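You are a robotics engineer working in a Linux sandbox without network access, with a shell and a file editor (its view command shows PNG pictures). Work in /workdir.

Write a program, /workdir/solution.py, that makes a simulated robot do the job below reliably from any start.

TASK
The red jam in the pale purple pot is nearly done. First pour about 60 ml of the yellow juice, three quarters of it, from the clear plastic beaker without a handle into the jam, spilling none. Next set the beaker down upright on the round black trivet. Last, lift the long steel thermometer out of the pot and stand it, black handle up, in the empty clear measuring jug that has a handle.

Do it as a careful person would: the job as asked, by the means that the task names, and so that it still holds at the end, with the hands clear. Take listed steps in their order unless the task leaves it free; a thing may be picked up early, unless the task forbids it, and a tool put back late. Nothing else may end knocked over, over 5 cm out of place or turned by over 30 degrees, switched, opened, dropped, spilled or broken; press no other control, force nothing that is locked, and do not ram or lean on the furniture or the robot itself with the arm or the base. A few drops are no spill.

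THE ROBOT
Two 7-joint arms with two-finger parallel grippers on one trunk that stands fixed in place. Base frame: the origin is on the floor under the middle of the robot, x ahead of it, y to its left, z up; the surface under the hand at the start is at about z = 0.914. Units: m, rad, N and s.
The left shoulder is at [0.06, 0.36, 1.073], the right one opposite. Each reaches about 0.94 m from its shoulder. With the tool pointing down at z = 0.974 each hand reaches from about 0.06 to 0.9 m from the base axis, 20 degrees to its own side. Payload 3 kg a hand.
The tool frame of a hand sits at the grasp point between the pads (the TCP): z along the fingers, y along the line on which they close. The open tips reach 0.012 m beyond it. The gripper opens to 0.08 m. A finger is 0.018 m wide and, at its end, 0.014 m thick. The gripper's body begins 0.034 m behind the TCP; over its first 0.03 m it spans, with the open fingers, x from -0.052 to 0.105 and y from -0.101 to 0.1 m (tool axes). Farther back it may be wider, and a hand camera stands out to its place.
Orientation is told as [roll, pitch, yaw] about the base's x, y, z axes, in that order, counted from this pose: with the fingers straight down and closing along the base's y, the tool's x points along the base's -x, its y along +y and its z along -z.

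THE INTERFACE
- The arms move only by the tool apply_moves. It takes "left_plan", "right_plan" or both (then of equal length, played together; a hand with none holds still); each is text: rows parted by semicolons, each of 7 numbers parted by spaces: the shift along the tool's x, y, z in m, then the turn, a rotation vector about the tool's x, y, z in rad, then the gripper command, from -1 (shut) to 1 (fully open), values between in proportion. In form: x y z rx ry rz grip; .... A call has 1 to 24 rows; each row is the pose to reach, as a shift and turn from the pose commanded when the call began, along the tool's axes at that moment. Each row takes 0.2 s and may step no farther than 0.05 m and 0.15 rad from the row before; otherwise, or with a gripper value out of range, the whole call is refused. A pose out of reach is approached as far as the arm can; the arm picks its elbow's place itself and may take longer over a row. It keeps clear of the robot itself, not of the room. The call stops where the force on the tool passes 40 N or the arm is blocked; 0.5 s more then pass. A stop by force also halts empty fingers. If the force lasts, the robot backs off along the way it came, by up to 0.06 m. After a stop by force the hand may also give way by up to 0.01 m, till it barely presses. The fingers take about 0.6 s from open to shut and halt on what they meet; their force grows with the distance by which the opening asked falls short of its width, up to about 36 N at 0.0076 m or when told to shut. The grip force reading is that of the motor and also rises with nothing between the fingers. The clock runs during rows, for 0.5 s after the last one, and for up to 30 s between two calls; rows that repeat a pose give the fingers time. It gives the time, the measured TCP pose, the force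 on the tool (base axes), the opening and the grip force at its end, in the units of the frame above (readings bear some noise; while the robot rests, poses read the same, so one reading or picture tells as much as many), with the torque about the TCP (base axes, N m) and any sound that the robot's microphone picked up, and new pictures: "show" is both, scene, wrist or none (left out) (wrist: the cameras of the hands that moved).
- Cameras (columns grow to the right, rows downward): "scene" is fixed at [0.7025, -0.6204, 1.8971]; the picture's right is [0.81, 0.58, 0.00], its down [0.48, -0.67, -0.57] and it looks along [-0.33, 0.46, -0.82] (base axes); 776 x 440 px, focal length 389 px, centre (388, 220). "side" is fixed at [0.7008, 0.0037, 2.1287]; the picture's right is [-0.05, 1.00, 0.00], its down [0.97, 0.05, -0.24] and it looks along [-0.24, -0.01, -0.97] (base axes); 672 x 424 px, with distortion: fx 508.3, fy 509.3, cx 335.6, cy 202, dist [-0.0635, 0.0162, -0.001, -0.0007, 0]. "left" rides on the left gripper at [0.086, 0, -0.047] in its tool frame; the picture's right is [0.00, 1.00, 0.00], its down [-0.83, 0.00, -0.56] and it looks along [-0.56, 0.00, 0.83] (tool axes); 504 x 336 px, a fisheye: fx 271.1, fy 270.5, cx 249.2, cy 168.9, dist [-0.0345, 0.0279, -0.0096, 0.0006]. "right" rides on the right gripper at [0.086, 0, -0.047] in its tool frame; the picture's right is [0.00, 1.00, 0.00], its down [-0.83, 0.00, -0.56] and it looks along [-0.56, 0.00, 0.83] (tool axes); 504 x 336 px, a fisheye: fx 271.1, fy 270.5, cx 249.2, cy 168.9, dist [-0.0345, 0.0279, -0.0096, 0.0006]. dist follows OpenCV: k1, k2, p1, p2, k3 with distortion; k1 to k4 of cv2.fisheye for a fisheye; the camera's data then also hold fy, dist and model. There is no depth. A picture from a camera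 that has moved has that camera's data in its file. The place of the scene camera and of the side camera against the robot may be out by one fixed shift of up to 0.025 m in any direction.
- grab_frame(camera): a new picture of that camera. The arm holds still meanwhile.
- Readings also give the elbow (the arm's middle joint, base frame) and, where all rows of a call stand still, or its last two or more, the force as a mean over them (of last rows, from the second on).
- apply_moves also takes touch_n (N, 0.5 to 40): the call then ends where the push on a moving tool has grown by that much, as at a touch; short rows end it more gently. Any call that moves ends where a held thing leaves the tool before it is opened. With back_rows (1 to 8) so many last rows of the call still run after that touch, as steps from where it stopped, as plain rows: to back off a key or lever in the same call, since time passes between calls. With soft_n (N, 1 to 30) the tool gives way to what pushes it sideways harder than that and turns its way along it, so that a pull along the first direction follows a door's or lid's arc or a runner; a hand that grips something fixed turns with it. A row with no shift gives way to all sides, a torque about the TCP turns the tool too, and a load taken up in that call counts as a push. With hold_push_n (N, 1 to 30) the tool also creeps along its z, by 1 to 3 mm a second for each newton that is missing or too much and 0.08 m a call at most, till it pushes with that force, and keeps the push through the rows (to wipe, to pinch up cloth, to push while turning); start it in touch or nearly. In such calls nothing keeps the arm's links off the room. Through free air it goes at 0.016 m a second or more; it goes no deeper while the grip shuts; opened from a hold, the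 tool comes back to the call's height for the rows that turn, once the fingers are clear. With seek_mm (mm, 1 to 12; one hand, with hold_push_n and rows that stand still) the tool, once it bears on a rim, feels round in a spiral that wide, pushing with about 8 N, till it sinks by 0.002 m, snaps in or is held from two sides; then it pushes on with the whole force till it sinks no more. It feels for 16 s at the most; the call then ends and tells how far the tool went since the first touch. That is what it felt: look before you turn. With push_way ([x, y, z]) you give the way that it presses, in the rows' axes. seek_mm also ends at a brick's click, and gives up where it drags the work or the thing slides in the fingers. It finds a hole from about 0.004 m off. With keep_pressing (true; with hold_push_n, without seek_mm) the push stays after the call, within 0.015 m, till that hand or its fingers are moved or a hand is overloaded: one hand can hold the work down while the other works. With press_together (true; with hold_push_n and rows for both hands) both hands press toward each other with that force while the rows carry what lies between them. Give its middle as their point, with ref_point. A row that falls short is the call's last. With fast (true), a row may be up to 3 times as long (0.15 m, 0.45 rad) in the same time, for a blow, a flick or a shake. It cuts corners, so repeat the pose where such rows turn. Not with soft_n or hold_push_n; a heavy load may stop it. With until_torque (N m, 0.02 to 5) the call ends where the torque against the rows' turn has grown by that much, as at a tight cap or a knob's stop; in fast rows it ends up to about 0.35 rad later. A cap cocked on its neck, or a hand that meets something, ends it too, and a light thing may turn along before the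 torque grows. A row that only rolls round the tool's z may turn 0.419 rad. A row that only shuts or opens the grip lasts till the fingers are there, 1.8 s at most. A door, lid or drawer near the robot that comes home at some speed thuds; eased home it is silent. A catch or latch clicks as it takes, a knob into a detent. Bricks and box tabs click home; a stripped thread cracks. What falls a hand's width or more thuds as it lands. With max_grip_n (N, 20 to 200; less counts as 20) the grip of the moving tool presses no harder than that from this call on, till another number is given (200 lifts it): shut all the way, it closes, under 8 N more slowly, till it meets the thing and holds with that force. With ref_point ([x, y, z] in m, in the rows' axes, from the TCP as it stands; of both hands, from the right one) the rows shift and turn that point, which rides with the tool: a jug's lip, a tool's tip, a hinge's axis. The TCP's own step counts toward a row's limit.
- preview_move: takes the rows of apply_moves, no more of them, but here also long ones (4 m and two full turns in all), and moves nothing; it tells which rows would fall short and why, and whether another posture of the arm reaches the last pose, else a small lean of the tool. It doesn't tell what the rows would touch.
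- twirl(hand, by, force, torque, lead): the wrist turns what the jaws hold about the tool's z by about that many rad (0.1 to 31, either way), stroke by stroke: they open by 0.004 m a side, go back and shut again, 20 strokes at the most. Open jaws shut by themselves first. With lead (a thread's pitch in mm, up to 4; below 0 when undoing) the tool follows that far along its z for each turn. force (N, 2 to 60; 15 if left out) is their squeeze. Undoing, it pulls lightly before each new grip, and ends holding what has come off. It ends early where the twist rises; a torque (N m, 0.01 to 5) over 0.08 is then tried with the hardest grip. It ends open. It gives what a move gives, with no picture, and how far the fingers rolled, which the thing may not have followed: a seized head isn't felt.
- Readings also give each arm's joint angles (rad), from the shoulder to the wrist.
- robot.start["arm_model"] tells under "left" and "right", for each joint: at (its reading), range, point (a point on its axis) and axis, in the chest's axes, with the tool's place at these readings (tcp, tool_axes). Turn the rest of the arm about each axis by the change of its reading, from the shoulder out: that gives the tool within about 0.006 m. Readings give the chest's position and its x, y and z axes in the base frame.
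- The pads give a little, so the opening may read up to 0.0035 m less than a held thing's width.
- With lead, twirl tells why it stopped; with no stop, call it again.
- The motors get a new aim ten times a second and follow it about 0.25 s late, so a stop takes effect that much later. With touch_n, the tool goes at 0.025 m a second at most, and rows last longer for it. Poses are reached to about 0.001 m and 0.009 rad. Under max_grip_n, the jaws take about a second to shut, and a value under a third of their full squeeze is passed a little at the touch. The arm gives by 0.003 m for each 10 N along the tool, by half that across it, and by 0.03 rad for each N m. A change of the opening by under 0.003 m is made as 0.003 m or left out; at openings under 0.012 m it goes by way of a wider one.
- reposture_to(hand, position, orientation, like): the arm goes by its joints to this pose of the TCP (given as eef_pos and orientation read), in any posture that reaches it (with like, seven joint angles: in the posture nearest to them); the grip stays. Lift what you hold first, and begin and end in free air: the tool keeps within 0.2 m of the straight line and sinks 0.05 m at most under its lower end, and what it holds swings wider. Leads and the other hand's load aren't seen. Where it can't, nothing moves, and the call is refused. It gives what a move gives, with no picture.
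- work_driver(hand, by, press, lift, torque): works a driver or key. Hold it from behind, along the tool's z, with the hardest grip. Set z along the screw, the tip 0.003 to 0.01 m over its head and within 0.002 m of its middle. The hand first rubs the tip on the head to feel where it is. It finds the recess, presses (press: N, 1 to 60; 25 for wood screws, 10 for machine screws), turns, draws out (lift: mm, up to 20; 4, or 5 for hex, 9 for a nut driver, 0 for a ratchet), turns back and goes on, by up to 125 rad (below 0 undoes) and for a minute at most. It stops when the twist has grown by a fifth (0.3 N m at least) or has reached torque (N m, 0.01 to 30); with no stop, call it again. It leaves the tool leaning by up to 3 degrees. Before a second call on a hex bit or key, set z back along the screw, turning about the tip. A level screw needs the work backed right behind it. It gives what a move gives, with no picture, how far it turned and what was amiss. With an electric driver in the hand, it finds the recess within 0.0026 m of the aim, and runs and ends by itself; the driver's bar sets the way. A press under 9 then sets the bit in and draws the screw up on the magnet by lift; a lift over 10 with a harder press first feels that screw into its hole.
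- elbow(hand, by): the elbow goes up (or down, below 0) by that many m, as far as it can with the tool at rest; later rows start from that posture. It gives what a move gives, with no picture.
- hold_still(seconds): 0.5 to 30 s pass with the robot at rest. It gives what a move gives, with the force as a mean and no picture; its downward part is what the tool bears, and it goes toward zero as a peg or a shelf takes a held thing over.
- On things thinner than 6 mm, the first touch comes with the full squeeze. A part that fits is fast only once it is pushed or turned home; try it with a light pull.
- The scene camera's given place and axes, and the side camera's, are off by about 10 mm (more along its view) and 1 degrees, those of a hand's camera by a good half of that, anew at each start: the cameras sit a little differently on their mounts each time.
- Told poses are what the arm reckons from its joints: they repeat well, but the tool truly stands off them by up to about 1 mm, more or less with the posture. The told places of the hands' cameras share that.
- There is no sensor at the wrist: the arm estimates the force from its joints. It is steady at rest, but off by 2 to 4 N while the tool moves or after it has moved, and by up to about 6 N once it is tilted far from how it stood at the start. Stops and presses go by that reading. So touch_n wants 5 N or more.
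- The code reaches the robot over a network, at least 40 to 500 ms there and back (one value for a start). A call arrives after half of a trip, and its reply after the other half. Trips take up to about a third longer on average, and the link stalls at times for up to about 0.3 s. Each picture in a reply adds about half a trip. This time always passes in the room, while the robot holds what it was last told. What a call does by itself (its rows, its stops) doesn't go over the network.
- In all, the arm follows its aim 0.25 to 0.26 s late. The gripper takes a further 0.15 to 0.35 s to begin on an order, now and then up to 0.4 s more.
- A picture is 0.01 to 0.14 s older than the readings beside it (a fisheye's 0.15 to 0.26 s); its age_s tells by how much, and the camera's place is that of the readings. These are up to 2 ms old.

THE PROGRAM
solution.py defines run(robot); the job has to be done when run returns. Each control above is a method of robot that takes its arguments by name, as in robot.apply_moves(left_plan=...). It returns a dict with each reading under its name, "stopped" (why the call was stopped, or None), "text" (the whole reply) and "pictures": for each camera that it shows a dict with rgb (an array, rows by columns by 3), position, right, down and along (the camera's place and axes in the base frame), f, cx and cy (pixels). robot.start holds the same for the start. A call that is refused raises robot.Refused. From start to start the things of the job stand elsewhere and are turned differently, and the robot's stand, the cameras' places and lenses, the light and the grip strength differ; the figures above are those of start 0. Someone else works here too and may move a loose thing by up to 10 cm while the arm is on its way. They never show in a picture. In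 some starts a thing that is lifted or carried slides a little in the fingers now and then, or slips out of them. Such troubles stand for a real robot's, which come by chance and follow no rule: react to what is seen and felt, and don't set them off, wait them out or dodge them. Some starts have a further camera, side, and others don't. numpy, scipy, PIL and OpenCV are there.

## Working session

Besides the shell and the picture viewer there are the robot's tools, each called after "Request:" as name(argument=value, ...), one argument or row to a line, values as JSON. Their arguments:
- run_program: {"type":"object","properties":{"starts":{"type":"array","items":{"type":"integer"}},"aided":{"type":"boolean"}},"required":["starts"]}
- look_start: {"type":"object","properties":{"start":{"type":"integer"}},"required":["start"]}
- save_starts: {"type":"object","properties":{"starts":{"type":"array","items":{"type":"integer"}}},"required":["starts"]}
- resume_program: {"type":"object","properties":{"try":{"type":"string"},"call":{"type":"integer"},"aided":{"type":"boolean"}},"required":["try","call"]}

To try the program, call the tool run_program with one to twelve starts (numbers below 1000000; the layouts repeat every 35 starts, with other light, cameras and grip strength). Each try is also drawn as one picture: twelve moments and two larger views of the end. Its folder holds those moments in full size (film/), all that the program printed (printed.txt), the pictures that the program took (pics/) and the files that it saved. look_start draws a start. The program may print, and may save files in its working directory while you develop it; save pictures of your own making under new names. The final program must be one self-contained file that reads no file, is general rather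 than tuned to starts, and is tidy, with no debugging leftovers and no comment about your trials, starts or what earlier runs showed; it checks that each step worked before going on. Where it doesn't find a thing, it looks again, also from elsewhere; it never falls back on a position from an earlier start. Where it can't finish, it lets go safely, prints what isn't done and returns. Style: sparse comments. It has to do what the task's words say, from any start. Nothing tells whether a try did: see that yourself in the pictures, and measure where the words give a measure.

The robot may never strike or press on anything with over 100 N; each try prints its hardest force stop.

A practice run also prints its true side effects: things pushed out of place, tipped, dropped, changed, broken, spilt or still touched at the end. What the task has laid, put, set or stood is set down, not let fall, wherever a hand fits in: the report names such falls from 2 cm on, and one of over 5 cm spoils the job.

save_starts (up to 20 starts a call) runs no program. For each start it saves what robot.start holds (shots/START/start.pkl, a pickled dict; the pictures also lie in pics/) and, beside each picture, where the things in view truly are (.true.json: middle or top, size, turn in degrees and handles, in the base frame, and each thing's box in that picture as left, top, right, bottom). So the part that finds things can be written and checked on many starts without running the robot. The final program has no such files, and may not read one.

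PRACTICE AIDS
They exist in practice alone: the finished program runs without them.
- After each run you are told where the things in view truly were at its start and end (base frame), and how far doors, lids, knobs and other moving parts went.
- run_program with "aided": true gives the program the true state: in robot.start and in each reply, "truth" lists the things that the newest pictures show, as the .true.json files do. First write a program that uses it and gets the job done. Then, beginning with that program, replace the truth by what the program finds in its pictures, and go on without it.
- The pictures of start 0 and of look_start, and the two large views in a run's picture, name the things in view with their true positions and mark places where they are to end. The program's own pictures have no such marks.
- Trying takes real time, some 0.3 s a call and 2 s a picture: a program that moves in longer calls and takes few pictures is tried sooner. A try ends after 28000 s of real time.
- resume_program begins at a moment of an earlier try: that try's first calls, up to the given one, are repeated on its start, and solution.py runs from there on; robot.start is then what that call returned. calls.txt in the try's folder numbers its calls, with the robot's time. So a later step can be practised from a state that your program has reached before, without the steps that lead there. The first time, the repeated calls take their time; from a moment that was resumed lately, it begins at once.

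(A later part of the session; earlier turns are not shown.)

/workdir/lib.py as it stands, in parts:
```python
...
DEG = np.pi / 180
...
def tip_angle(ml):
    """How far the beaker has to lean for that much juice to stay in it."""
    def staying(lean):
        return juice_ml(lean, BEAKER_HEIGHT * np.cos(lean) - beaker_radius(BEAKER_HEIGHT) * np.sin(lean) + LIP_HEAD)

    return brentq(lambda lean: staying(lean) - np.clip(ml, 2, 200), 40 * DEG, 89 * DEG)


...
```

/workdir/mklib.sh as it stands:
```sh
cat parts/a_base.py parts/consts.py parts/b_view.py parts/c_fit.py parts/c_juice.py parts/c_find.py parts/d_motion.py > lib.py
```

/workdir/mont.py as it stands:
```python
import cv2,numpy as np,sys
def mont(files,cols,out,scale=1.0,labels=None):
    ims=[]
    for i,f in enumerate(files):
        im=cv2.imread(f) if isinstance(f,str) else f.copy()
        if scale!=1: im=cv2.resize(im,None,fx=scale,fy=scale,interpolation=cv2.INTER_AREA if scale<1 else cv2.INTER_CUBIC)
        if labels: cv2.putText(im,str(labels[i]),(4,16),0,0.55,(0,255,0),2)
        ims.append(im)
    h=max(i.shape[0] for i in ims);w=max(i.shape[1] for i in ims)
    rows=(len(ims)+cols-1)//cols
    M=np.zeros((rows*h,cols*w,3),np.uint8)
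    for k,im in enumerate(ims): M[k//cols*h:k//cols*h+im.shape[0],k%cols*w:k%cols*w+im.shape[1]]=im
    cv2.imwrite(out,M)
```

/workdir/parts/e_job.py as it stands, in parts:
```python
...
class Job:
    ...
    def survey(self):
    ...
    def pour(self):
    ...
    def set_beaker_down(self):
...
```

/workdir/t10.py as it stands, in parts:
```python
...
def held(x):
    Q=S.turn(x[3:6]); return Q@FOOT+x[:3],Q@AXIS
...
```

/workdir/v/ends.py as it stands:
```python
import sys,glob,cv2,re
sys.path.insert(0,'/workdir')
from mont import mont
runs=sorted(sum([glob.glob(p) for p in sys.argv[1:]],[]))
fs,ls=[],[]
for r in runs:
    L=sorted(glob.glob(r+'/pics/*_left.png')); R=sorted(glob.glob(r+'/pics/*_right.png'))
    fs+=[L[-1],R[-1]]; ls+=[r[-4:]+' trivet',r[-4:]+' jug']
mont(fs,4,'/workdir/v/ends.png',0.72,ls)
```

```bash
cd /workdir; ls -d runs/044_*; for s in 2029 2030 2031 2033; do ls -la runs/044_start$s 2>&1 | head; done; python3 v/ends.py 'runs/044_*'
```

```text
runs/044_start2026
runs/044_start2027
runs/044_start2028
runs/044_start2029
runs/044_start2030
runs/044_start2031
runs/044_start2032
runs/044_start2033
runs/044_start2034
runs/044_start2040
runs/044_start2043
runs/044_start2050
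total 80
drwxr-xr-x   4 agent agent  4096 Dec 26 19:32 .
drwxr-xr-x 178 agent agent  4096 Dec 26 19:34 ..
drwxr-xr-x   2 agent agent  4096 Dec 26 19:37 .link
drwxr-xr-x   2 agent agent  4096 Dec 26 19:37 pics
-rw-r--r--   1 agent agent     0 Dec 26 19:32 printed.txt
-rw-r--r--   1 agent agent 64164 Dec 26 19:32 solution.py
total 80
drwxr-xr-x   4 agent agent  4096 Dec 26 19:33 .
drwxr-xr-x 178 agent agent  4096 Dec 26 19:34 ..
drwxr-xr-x   2 agent agent  4096 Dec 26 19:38 .link
drwxr-xr-x   2 agent agent  4096 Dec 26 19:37 pics
-rw-r--r--   1 agent agent     0 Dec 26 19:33 printed.txt
-rw-r--r--   1 agent agent 64164 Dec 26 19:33 solution.py
total 80
drwxr-xr-x   4 agent agent  4096 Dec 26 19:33 .
drwxr-xr-x 178 agent agent  4096 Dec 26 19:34 ..
drwxr-xr-x   2 agent agent  4096 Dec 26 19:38 .link
drwxr-xr-x   2 agent agent  4096 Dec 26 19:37 pics
-rw-r--r--   1 agent agent     0 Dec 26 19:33 printed.txt
-rw-r--r--   1 agent agent 64164 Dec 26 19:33 solution.py
total 80
drwxr-xr-x   4 agent agent  4096 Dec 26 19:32 .
drwxr-xr-x 178 agent agent  4096 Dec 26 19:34 ..
drwxr-xr-x   2 agent agent  4096 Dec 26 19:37 .link
drwxr-xr-x   2 agent agent  4096 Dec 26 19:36 pics
-rw-r--r--   1 agent agent     0 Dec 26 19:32 printed.txt
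-rw-r--r--   1 agent agent 64164 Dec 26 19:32 solution.py
```

View /workdir/v/ends.png

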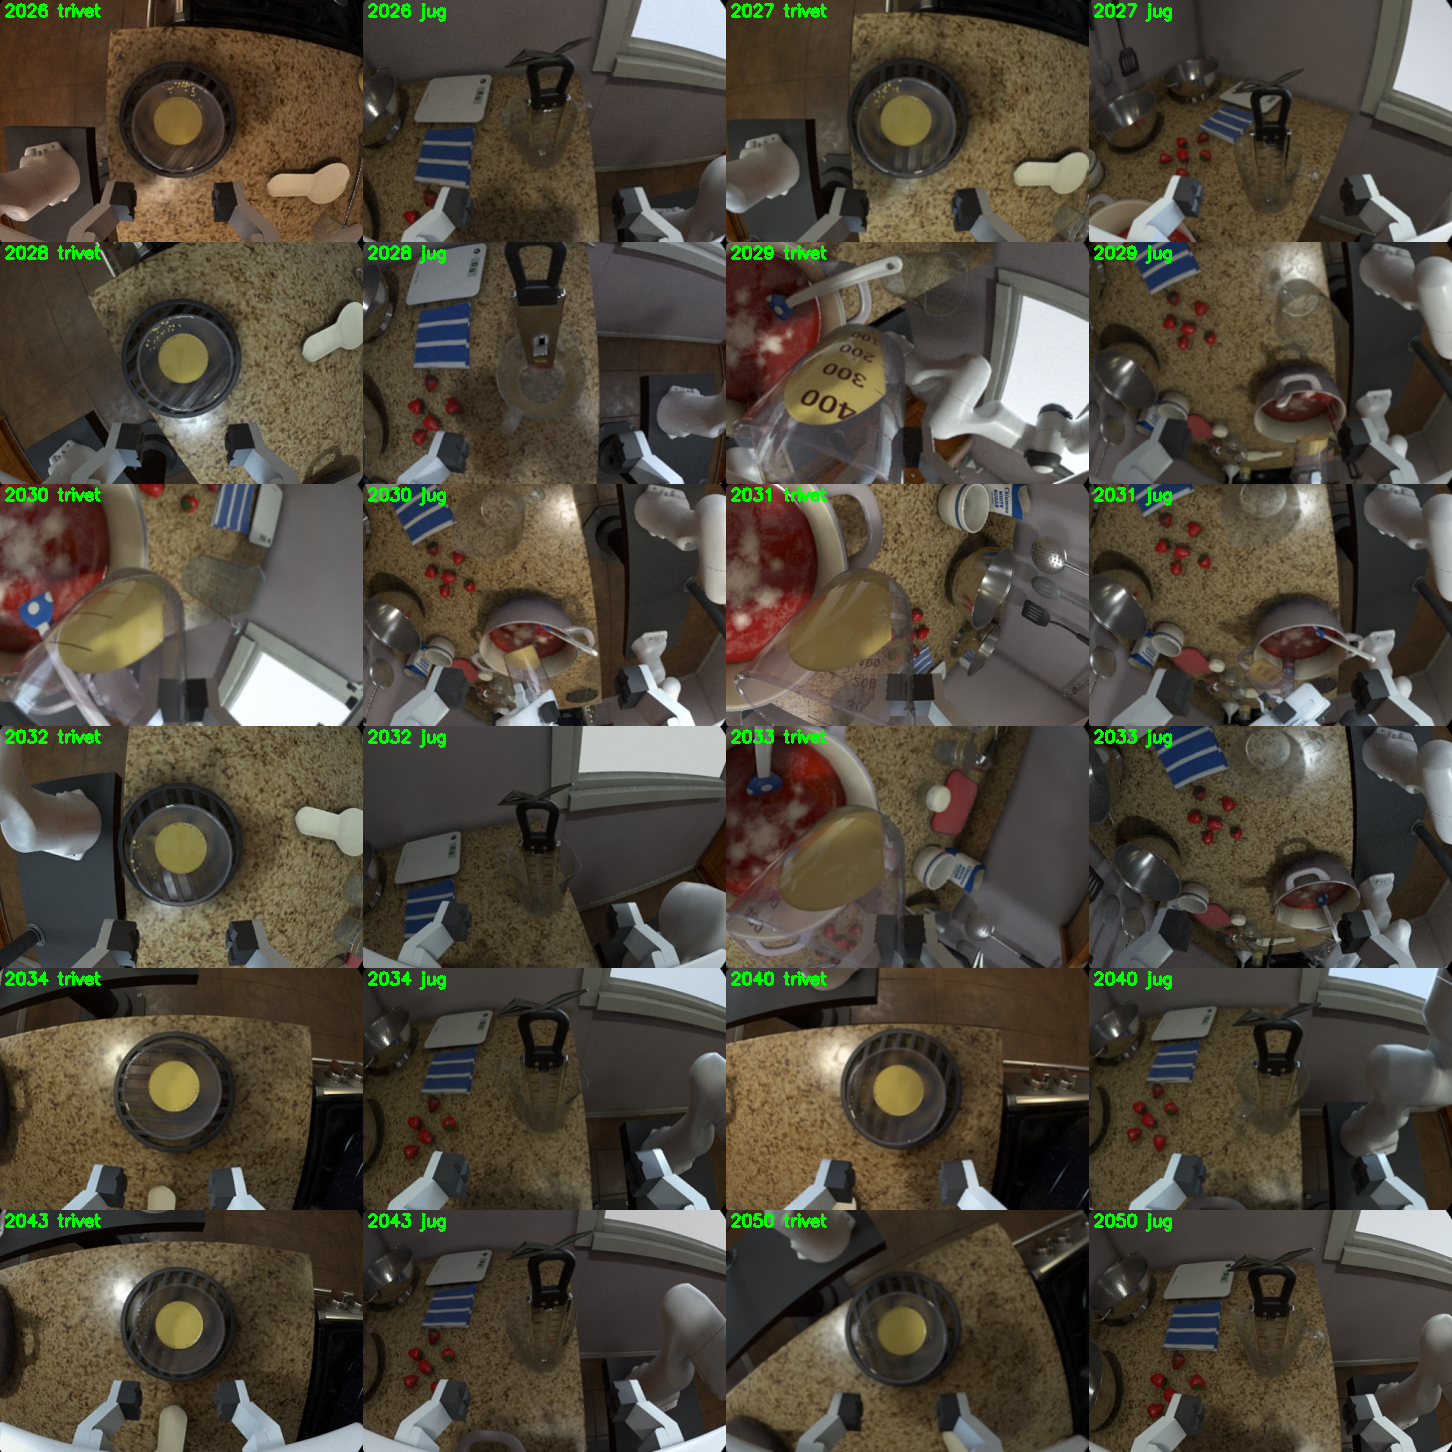

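```bash
cd /workdir
python3 - <<'E'
import glob,os,time
for d in sorted(glob.glob('runs/04[34]_*')+glob.glob('runs/03[78]_*')):
    f=sorted(glob.glob(d+'/pics/*.png'),key=lambda x:int(os.path.basename(x).split('_')[0]))
    t=[os.path.getmtime(x) for x in f]
    t0=os.path.getmtime(d+'/solution.py')
    g=[(b-a,i) for i,(a,b) in enumerate(zip(t,t[1:]))]
    m,i=max(g)
    print(d[5:],len(f),'first %.0f last %.0f'%(t[0]-t0,t[-1]-t0),'maxgap %.0f after %s at %.0f'%(m,os.path.basename(f[i]),t[i]-t0), os.path.exists(d+'/calls.txt'))
E
for s in 2023 2022 2017 2019; do echo == $s; sed -n 55,80p runs/043_start$s/calls.txt | tr '\n' ';'; echo; done
```

```text
037_start2000 29 first -1798303947 last -1798303947 maxgap 0 after 139_right.png at -1798303947 True
037_start2001 29 first -1798303945 last -1798303945 maxgap 0 after 143_right.png at -1798303945 True
037_start2002 30 first -1798303904 last -1798303904 maxgap 0 after 145_right.png at -1798303904 True
037_start2003 29 first -1798303910 last -1798303910 maxgap 0 after 141_right.png at -1798303910 True
037_start2004 29 first -1798303907 last -1798303907 maxgap 0 after 148_right.png at -1798303907 True
037_start2005 32 first -1798303908 last -1798303908 maxgap 0 after 151_right.png at -1798303908 True
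038_start2006 31 first -1798304880 last -1798304880 maxgap 0 after 151_right.png at -1798304880 True
038_start2007 29 first -1798304973 last -1798304973 maxgap 0 after 146_right.png at -1798304973 True
038_start2008 30 first -1798304919 last -1798304919 maxgap 0 after 158_right.png at -1798304919 True
038_start2009 29 first -1798304923 last -1798304923 maxgap 0 after 135_right.png at -1798304923 True
038_start2010 29 first -1798304924 last -1798304924 maxgap 0 after 144_right.png at -1798304924 True
038_start2011 29 first -1798304880 last -1798304880 maxgap 0 after 142_right.png at -1798304880 True
038_start2012 29 first -1798304880 last -1798304880 maxgap 0 after 139_right.png at -1798304880 True
038_start2013 29 first -1798304881 last -1798304881 maxgap 0 after 147_right.png at -1798304881 True
038_start2014 29 first -1798304981 last -1798304981 maxgap 0 after 144_right.png at -1798304981 True
038_start2015 29 first -1798304924 last -1798304924 maxgap 0 after 133_right.png at -1798304924 True
043_start2016 29 first -1798311733 last -1798311733 maxgap 0 after 138_right.png at -1798311733 True
043_start2017 29 first -1798311682 last -1798311682 maxgap 0 after 142_right.png at -1798311682 True
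043_start2018 30 first -1798311682 last -1798311682 maxgap 0 after 154_right.png at -1798311682 True
043_start2019 29 first -1798311729 last -1798311729 maxgap 0 after 150_right.png at -1798311729 True
043_start2020 29 first -1798311786 last -1798311786 maxgap 0 after 140_right.png at -1798311786 True
043_start2021 31 first -1798311682 last -1798311682 maxgap 0 after 146_right.png at -1798311682 True
043_start2022 29 first -1798311735 last -1798311735 maxgap 0 after 151_right.png at -1798311735 True
043_start2023 31 first -1798311734 last -1798311734 maxgap 0 after 152_right.png at -1798311734 True
043_start2024 29 first -1798311683 last -1798311683 maxgap 0 after 144_right.png at -1798311683 True
043_start2025 29 first -1798311782 last -1798311782 maxgap 0 after 145_right.png at -1798311782 True
044_start2026 32 first -1798313621 last -1798313621 maxgap 0 after 154_right.png at -1798313621 True
044_start2027 30 first -1798313692 last -1798313692 maxgap 0 after 145_right.png at -1798313692 True
044_start2028 31 first -1798313546 last -1798313546 maxgap 0 after 146_right.png at -1798313546 True
044_start2029 21 first -1798313546 last -1798313546 maxgap 0 after 090_right.png at -1798313546 False
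044_start2030 18 first -1798313621 last -1798313621 maxgap 0 after 073_right.png at -1798313621 False
044_start2031 18 first -1798313618 last -1798313618 maxgap 0 after 075_right.png at -1798313618 False
044_start2032 29 first -1798313688 last -1798313688 maxgap 0 after 140_right.png at -1798313688 True
044_start2033 18 first -1798313546 last -1798313546 maxgap 0 after 077_right.png at -1798313546 False
044_start2034 29 first -1798313692 last -1798313692 maxgap 0 after 144_right.png at -1798313692 True
044_start2040 32 first -1798313620 last -1798313620 maxgap 0 after 155_right.png at -1798313620 True
044_start2043 29 first -1798313544 last -1798313544 maxgap 0 after 144_right.png at -1798313544 True
044_start2050 29 first -1798313692 last -1798313692 maxgap 0 after 138_right.png at -1798313692 True
== 2023
55 76.5 s preview_move;56 81.1 s apply_moves;57 85.8 s apply_moves;58 89.5 s apply_moves;59 90.7 s hold_still;60 90.8 s grab_frame;61 92.0 s hold_still;62 92.2 s grab_frame;63 94.0 s hold_still;64 94.2 s grab_frame;65 98.0 s apply_moves;66 104.8 s hold_still;67 105.9 s apply_moves;68 109.0 s hold_still;69 112.1 s apply_moves;70 113.8 s hold_still;71 114.0 s grab_frame;72 117.1 s hold_still;73 117.2 s grab_frame;74 120.1 s hold_still;75 120.3 s grab_frame;76 125.7 s apply_moves;77 126.8 s preview_move;78 132.1 s apply_moves;79 137.4 s apply_moves;80 138.5 s hold_still;
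== 2022
55 64.9 s apply_moves;56 66.1 s apply_moves;57 67.3 s apply_moves;58 68.3 s apply_moves;59 69.5 s apply_moves;60 71.9 s apply_moves;61 77.8 s preview_move;62 82.3 s apply_moves;63 86.6 s apply_moves;64 90.2 s apply_moves;65 91.3 s hold_still;66 91.4 s grab_frame;67 92.6 s hold_still;68 92.7 s grab_frame;69 94.4 s hold_still;70 94.5 s grab_frame;71 98.2 s apply_moves;72 104.8 s hold_still;73 106.2 s apply_moves;74 109.3 s hold_still;75 112.3 s apply_moves;76 113.9 s hold_still;77 114.0 s grab_frame;78 119.2 s apply_moves;79 120.3 s preview_move;80 124.3 s apply_moves;
== 2017
55 73.2 s preview_move;56 78.2 s apply_moves;57 81.9 s apply_moves;58 83.0 s hold_still;59 83.1 s grab_frame;60 84.3 s hold_still;61 84.4 s grab_frame;62 86.1 s hold_still;63 86.2 s grab_frame;64 89.8 s apply_moves;65 95.3 s apply_moves;66 98.4 s hold_still;67 101.4 s apply_moves;68 103.0 s hold_still;69 103.1 s grab_frame;70 108.2 s apply_moves;71 109.2 s preview_move;72 112.8 s apply_moves;73 116.4 s apply_moves;74 117.5 s hold_still;75 117.7 s grab_frame;76 119.4 s hold_still;77 119.5 s grab_frame;78 122.6 s apply_moves;79 126.2 s apply_moves;80 127.8 s apply_moves;
== 2019
55 65.2 s apply_moves;56 66.5 s apply_moves;57 68.9 s apply_moves;58 76.0 s preview_move;59 80.6 s apply_moves;60 85.2 s apply_moves;61 89.9 s apply_moves;62 93.5 s apply_moves;63 94.6 s hold_still;64 94.7 s grab_frame;65 95.9 s hold_still;66 96.0 s grab_frame;67 97.8 s hold_still;68 97.9 s grab_frame;69 101.7 s apply_moves;70 107.1 s apply_moves;71 110.2 s hold_still;72 113.2 s apply_moves;73 114.8 s hold_still;74 114.9 s grab_frame;75 120.2 s apply_moves;76 121.2 s preview_move;77 124.6 s apply_moves;78 128.0 s apply_moves;79 129.2 s hold_still;80 129.3 s grab_frame;
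```

```bash
cd /workdir && cat parts/harness.py; cat build_dev.sh final.sh; ls parts; grep -n "def eased" -A28 solution.py; sed -n 856,930p solution.py; grep -rn -i "broke" runs/*/printed.txt | cut -c1-260 | head -20
```

```text
# ---- dev harness ----
import json, traceback, time
_run = run
def run(robot):
    G = globals(); LOG = []; T = {}; J = {}; out = []
    def say(*a): print(*a, end="; ")
    def note(r):
        for t in r.get("truth", []) or []:
            old = T.setdefault(t["name"], {})
            if t["name"] in ("trivet", "measuring jug", "jam pot") or (t["name"] == "measuring beaker" and not J.get("took")):
                if "centre" in t and "centre" in old and np.linalg.norm(np.subtract(t["centre"], old["centre"])) > 0.008:
                    say("MOVED", t["name"], np.round(np.subtract(t["centre"], old["centre"]), 3), where())
            old.update(t)
    def where():
        return "/".join([f.name for f in traceback.extract_stack() if hasattr(Job, f.name) and f.name[0] != "_"])
    grab = robot.grab_frame
    def grab_frame(camera):
        r = grab(camera=camera); note(r)
        arm = getattr(J["job"], camera, None) or J["job"].left
        LOG.append(dict(tag=where(), side=camera, t=arm.reply["t"], p=arm.at.tolist(), R=arm.axes.tolist(), q=arm.joints.tolist(), width=arm.width, fix=arm.fix.tolist(),
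                        held=[h.tolist() for h in arm.held] if arm.held else None, truth=json.loads(json.dumps(T))))
        json.dump(LOG, open("log.json", "w"))
        t = T.get("measuring beaker" if camera == "left" else "jam thermometer")
        if arm.held and t and any(x["name"] == t["name"] for x in r.get("truth", [])):
            c = arm.axes.T @ (t["centre"] - arm.at)
            if camera in J and np.linalg.norm(c - J[camera]) > 0.0025:
                say("SLID", np.round((c - J[camera]) * 1000).astype(int))
            J[camera] = c
        return r
    robot.grab_frame = grab_frame
    moves = robot.apply_moves
    def apply_moves(**k):
        try: r = moves(**k)
        except robot.Refused as e: say("REFUSED", where(), str(e)[:40]); raise
        if r["stopped"] and not (where().endswith("lower") and "changed by" in r["stopped"]) or "heard" in r["text"] or "out of reach" in r["text"]:
            say("STOP", where(), round(r["t"], 1), str(r["stopped"])[:70], r["text"][r["text"].find("heard"):][:30] if "heard" in r["text"] else "", "oor" * ("out of reach" in r["text"]))
        return r
    robot.apply_moves = apply_moves
    init = Job.__init__
    def __init__(self, robot): init(self, robot); J["job"] = self
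    Job.__init__ = __init__
    def wrap_(owner, name, show):
        f = getattr(owner, name) if owner else G[name]
        def g(*a, **k):
            try: r = f(*a, **k)
            except Exception as e:
                say("EXC", name, type(e).__name__, str(e)[:60]); raise
            s = show(r, *a, **k)
            if s: say(s)
            return r
        if owner: setattr(owner, name, g)
        else: G[name] = g
    names = dict(pot="jam pot", beaker="measuring beaker", trivet="trivet", jug="measuring jug")
    def searched(r, self, views, near=None, lowest=0):
        t = T.get(names[self.name]); e = ""
        if t: e = "(%d)" % round(1000 * apart(r[0], t.get("top", t.get("centre"))))
        return "%s%.2f%s" % (self.name[0], r[1], e)
    wrap_(Round, "search", searched)
    wrap_(None, "gauge", lambda r, v, pose, held, *g: "ml %.1f %.2f z%d s%d" % (r[0], r[2], round(1000 * (r[1][0] - held[0])[2]), round(rotvec(r[1][1] @ held[1].T)[1] / DEG)))
    wrap_(None, "fit_handle", lambda r, *a: "loop %s" % np.round(r[1], 1) if "find_leaning" not in [f.name for f in traceback.extract_stack()] else None)
    wrap_(None, "find_leaning", lambda r, *a: "leaning %s %d/%d (%d)" % (np.round(r[1], 1), round(np.arccos(r[0][1][2, 2]) / DEG), T["jam thermometer"]["tilt"], 1000 * np.linalg.norm(r[0][0] - T["jam thermometer"]["centre"])) if T else None)
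    wrap_(Job, "over_pot", lambda r, self: "in%d" % round(r[1] / DEG))
    wrap_(None, "find_clipped", lambda r, *a: "clip %d %.1f" % (round(bearing(r[0][1][:, 1]) / DEG), r[1]))
    def held_(r, self, held, balls):
        if "read_juice" not in where(): J[self.side] = held[0] + held[1] @ ([0, 0, .051] if self.side == "left" else [-.004, .0058, 0])
    wrap_(Arm, "hold", held_)
    def took(r, self): J["took"] = True; return "w%.1f t%d\n" % (self.left.width * 1000, self.left.reply["t"])
    wrap_(Job, "take_beaker", took)
    wrap_(None, "flat_place", lambda r, felt: "%.1f>%.0f" % (1000 * felt[-1][1], r / DEG))
    wrap_(Job, "take_thermometer", lambda r, self: "w%.1f t%d" % (self.right.width * 1000, self.right.reply["t"]))
    wrap_(Job, "lower", lambda r, self, arm, pose, *a: "down %s %.0f" % (r, 1000 * (arm.at[2] - pose[0][2])))
    wrap_(Job, "pour", lambda r, self: "poured %.1f t%d\n" % (self.start - self.juice, self.left.reply["t"]))
    wrap_(Arm, "choose", lambda r, *a, **k: None)
    elbow = robot.elbow
    def elbow_(hand, by):
        q = getattr(J["job"], hand).joints; r = elbow(hand=hand, by=by)
        say("elbow", np.round(q[:3], 1), np.round(r[hand + "_joint angles"][:3], 1), np.round(np.subtract(r[hand + "_eef_pos"], getattr(J["job"], hand).at) * 1000), r["stopped"]); return r
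    robot.elbow = elbow_
    note(robot.start)
    if "HOOK" in G: HOOK(G, J, T)
    try: _run(robot)
    except SystemExit: pass
    print("end t", round(max(J["job"].left.reply["t"], J["job"].right.reply["t"])))
sh mklib.sh; cat lib.py parts/e_job.py parts/harness.py $1 > solution.py
sh mklib.sh; cat lib.py parts/e_job.py > solution.py
a_base.py
b_view.py
base0.py
c_find.py
c_fit.py
c_juice.py
consts.py
d_motion.py
e_job.py
exp1.py
exp2.py
exp3.py
exp4.py
fit0.py
harness.py
hook_creep.py
hook_down.py
hook_drop.py
hook_lift.py
hook_lift2.py
hook_lift3.py
hook_rest.py
hook_seat.py
hook_seat2.py
hook_slip.py
hook_spat.py
hook_therm.py
hook_trace.py
job_aided.py
kin0.py
vis0.py
662:def eased(poses, step, spin, ramp):
663-    """Cuts the way through the poses into the rows of one or more calls, each of which starts and ends gently."""
664-    effort = [max(np.linalg.norm(b[0] - a[0]) / step, np.linalg.norm(rotvec(b[1] @ a[1].T)) / spin) + 1e-6
665-              for a, b in zip(poses, poses[1:])]
666-    run = np.r_[0, np.cumsum(effort)]
667-    speeds = [np.minimum(np.minimum(np.arange(n) + 1, n - np.arange(n)) / ramp, 1) for n in range(1, 25)]
668-    calls = int(run[-1] / speeds[-1].sum()) + 1
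669-    shares = np.cumsum(np.tile(next(s for s in speeds if calls * s.sum() > run[-1]), calls))
670-    legs = np.interp(shares * run[-1] / shares[-1], run, np.arange(len(run))) * (1 - 1e-9)
671-    return [[between(poses[int(s)], poses[int(s) + 1], s % 1) for s in part] for part in legs.reshape(calls, -1)]
672-
673-
674-class Arm:
675-    def __init__(self, robot, side, room):
676-        self.robot, self.side, self.room = robot, side, room
677-        self.sign = 1 if side == "left" else -1
678-        self.chain = Chain(robot.start["arm_model"][side], np.array(robot.start["chest position"]))
679-        self.fix, self.other, self.variety = np.zeros(6), None, 0.0
680-        self.grip, self.held, self.load = 1.0, None, []
681-        self.read(robot.start)
682-        self.p, self.R = self.at, self.axes
683-
684-    def read(self, reply):
685-        self.reply = reply
686-        self.at = np.array(reply[self.side + "_eef_pos"], float)
687-        self.axes = Rotation.from_euler("xyz", reply[self.side + "_orientation"]).as_matrix() @ DOWN
688-        self.width = reply[self.side + "_grip_width"]
689-        self.joints = np.array(reply[self.side + "_joint angles"], float)
690-
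            try:
                return call(k)
            except self.robot.Refused as refusal:
                reason = refusal
        raise Trouble(str(reason))

    def raise_elbow(self):
        self.read(self.insist(lambda k: self.robot.elbow(hand=self.side, by=0.25)))

    def jaws(self, width):
        self.grip = float(np.clip(width / 0.04 - 1, -1, 1))
        self.read(self.insist(lambda k: self.robot.apply_moves(**self.rows([(self.p, self.R)]))))

    def rest(self, seconds):
        self.read(self.insist(lambda k: self.robot.hold_still(seconds=0.5 if k else seconds)))
        self.check_load()

    def look(self, seconds=0.5):
        self.rest(seconds)
        return View(self.insist(lambda k: self.robot.grab_frame(camera=self.side))["pictures"][self.side], self.fix)


def pinched(sign):
    """The beaker's pose in the tool frame when the fingers pinch its wall; its x points to them."""
    slant = turn([0, np.arctan(BEAKER_FLARE), 0])
    R = slant @ np.array([[0.0, sign, 0.0], [sign, 0.0, 0.0], [0.0, 0.0, -1.0]])
    return inverse((np.array([PINCH_RADIUS, 0, PINCH_HEIGHT]), R))


def flat_place(felt):
    """Where the beaker's faceted wall is flat, from the openings felt at some places round it."""
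    places = np.linspace(-PINCH_RANGE, PINCH_RANGE, 113)
    misfits = [(BEAKER_WALL + BEAKER_RIDGE * np.abs(np.sin(BEAKER_FACETS * (at - places) / 2)) - width) ** 2
               for at, width in felt]
    return places[np.argmin((1 + np.arange(len(felt))) @ misfits)]


def tipped(lip, way, lean):
    """The beaker's pose when it leans that way with its lip at, or while nothing flows above, the given point."""
    axes = turn(UP * (way + np.pi)) @ turn([0, -lean, 0])
    lift = BEAKER_HEIGHT * max(np.cos(lean + 6 * DEG) - np.cos(72 * DEG), 0)
    return lip + UP * lift - axes @ [-beaker_radius(BEAKER_HEIGHT), 0, BEAKER_HEIGHT], axes


def from_above(height, distance):
    return lambda place: [[view_pose(place + UP * height, distance, yaw, 86)] for yaw in range(-150, 151, 30)]


ASIDE = (0.42, 0.46, 1.31, -75, 50)
BEAKER_BALLS = np.array([(*p, 0.009) for h in (0.008, 0.094) for p in ring(UP * h, beaker_radius(h) - 0.004, 8)]
                        + [(0, 0, h, 0.038) for h in (0.038, 0.064)])
THERMOMETER_BALLS = np.array([(a, 0.004, h, 0.014) for a in (-0.016, 0.016) for h in np.linspace(-0.152, 0.06, 9)])


class Job:
    def __init__(self, robot):
        room = self.room = Room()
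        self.left, self.right = Arm(robot, "left", room), Arm(robot, "right", room)
        self.left.other, self.right.other = self.right, self.left
        self.pot = Round(room, "pot", POT_CIRCLES, POT_REACH, POT_HEIGHT, 0.22)
        self.beaker = Round(room, "beaker", beaker_circles(JUICE_ML), 0.045, BEAKER_HEIGHT, 0.2)
        self.trivet = Round(room, "trivet", TRIVET_CIRCLES, TRIVET_RADIUS, TRIVET_HEIGHT, 0.25)
        self.jug = Round(room, "jug", JUG_CIRCLES, JUG_REACH, JUG_HEIGHT, 0.33)
        self.thermometer, self.spatula, self.grasp = None, None, None
        self.juice, self.start = JUICE_ML, None

    def look_from(self, arm, x, y, z, yaw, dip):
        arm.travel([[(np.array([x, arm.sign * y, z]), view_pose(np.zeros(3), 0, arm.sign * yaw, dip)[1])]])
        return arm.look()

    def survey(self):
        room, views = self.room, {"left": [], "right": []}
        room.level = TOP + 0.336
        for arm in (self.left, self.right):
            arm.go(np.array([min(arm.p[0], 0.45), arm.p[1], 1.34]))
runs/019_start0/printed.txt:2:; SLID [ 0  0 12]; p0.28(0); ml 79.9 0.64 z12 s-1; EXC pour Refused the controller broke the call off; the robot may have moved; Traceback (most recent call last):
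runs/019_start0/printed.txt:32:Refused: the controller broke the call off; the robot may have moved
runs/019_start141/printed.txt:2:; p0.34(1); ml 79.9 0.77 z-1 s-1; EXC pour Refused the controller broke the call off; the robot may have moved; Traceback (most recent call last):
runs/019_start141/printed.txt:32:Refused: the controller broke the call off; the robot may have moved
runs/019_start154/printed.txt:2:; p0.22(1); ml 82.3 0.73 z2 s-3; EXC pour Refused the controller broke the call off; the robot may have moved; Traceback (most recent call last):
runs/019_start154/printed.txt:32:Refused: the controller broke the call off; the robot may have moved
runs/023_start162/printed.txt:2:; p0.26(1); in10; ml 78.9 0.85 z-1 s0; REFUSED pour/tip the controller broke the call off; the r; ml 15.2 0.76 z0 s-1; ml 15.3 0.74 z0 s0; ml 15.4 0.77 z0 s0; poured 63.6 t114
runs/023_start164/printed.txt:2:; p0.25(2); in10; ml 79.5 0.76 z0 s-1; EXC pour Refused the controller broke the call off; the robot may have moved; Not done: pouring the juice, setting the beaker on the trivet, standing the thermometer in the jug (the control
runs/023_start165/printed.txt:2:; p0.25(2); in25; ml 79.6 0.74 z-1 s-1; REFUSED pour/tip the controller broke the call off; the r; ml 15.2 0.79 z-2 s0; ml 14.9 0.82 z-2 s0; ml 15.3 0.80 z-2 s0; poured 64.4 t126
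```

```bash
cd /workdir && cat > parts/hook_time.py <<'E'


# ---- dev: real time of the calls in the pour ----
import time, traceback
_run = run
def run(robot):
    short = int(abs(robot.start["left_eef_pos"][0]) * 1e4 + abs(robot.start["right_eef_pos"][1]) * 1e4) % 2
    log = open("times.txt", "w")
    log.write("short %d\n" % short); log.flush()
    t00 = time.time()
    for name in ("apply_moves", "hold_still", "grab_frame", "preview_move"):
        def wrapped(f=getattr(robot, name), name=name, **k):
            where = "/".join([s.name for s in traceback.extract_stack() if hasattr(Job, s.name) and s.name[0] != "_"])
            rows = k.get("left_plan", k.get("right_plan", "")).count(";") + 1
            t0 = time.time()
            log.write("%6.0f %s %s rows %d " % (t0 - t00, name, where, rows)); log.flush()
            try:
                r = f(**k)
            except robot.Refused as e:
                log.write("took %.1f REFUSED %s\n" % (time.time() - t0, e)); log.flush()
                raise
            log.write("took %.1f t %s\n" % (time.time() - t0, r.get("t"))); log.flush()
            return r
        setattr(robot, name, wrapped)
    if short:
        tip = Job.tip
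        def tip2(self, spout, lean, spin=0.06):
            if spin > 0.02:
                return tip(self, spout, lean, spin)
            now = np.arccos((self.left.R @ self.left.held[1])[2, 2])
            for a in np.linspace(now, lean, int((lean - now) / (3 * DEG)) + 2)[1:]:
                tip(self, spout, a, 0.025)
        Job.tip = tip2
    job = Job(robot)
    job.survey()
    job.pour()
    print("short", short, "start %.1f left %.1f" % (job.start, job.juice))
    job.set_beaker_down()
E
sh mklib.sh; cat lib.py parts/e_job.py parts/hook_time.py > solution.py
python3 - <<'E'
import sys; sys.path.insert(0,'/workdir')
import lib
for v in (90,80,70,60,50,40,30,25,22.5,20.5,18,15): print(v, round(lib.tip_angle(v)/lib.DEG,1), end=' | ')
E
grep -n "def tip_angle" -A12 solution.py
```

```text
90 67.7 | 80 69.1 | 70 70.7 | 60 72.4 | 50 74.1 | 40 76.0 | 30 78.0 | 25 79.1 | 22.5 79.7 | 20.5 80.1 | 18 80.8 | 15 81.5 | 341:def tip_angle(ml):
342-    """How far the beaker has to lean for that much juice to stay in it."""
343-    def staying(lean):
344-        return juice_ml(lean, BEAKER_HEIGHT * np.cos(lean) - beaker_radius(BEAKER_HEIGHT) * np.sin(lean) + LIP_HEAD)
345-
346-    return brentq(lambda lean: staying(lean) - np.clip(ml, 2, 200), 40 * DEG, 89 * DEG)
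347-
348-
349-def shore(view, foot, axis, ml):
350-    """The far edge of the juice's surface: along the wall and, in a tipped beaker, across the floor."""
351-    if axis[2] < np.cos(28 * DEG):
352-        return wedge(view, foot, axis, ml)
353-    level = juice_level(0.01, ml)
```

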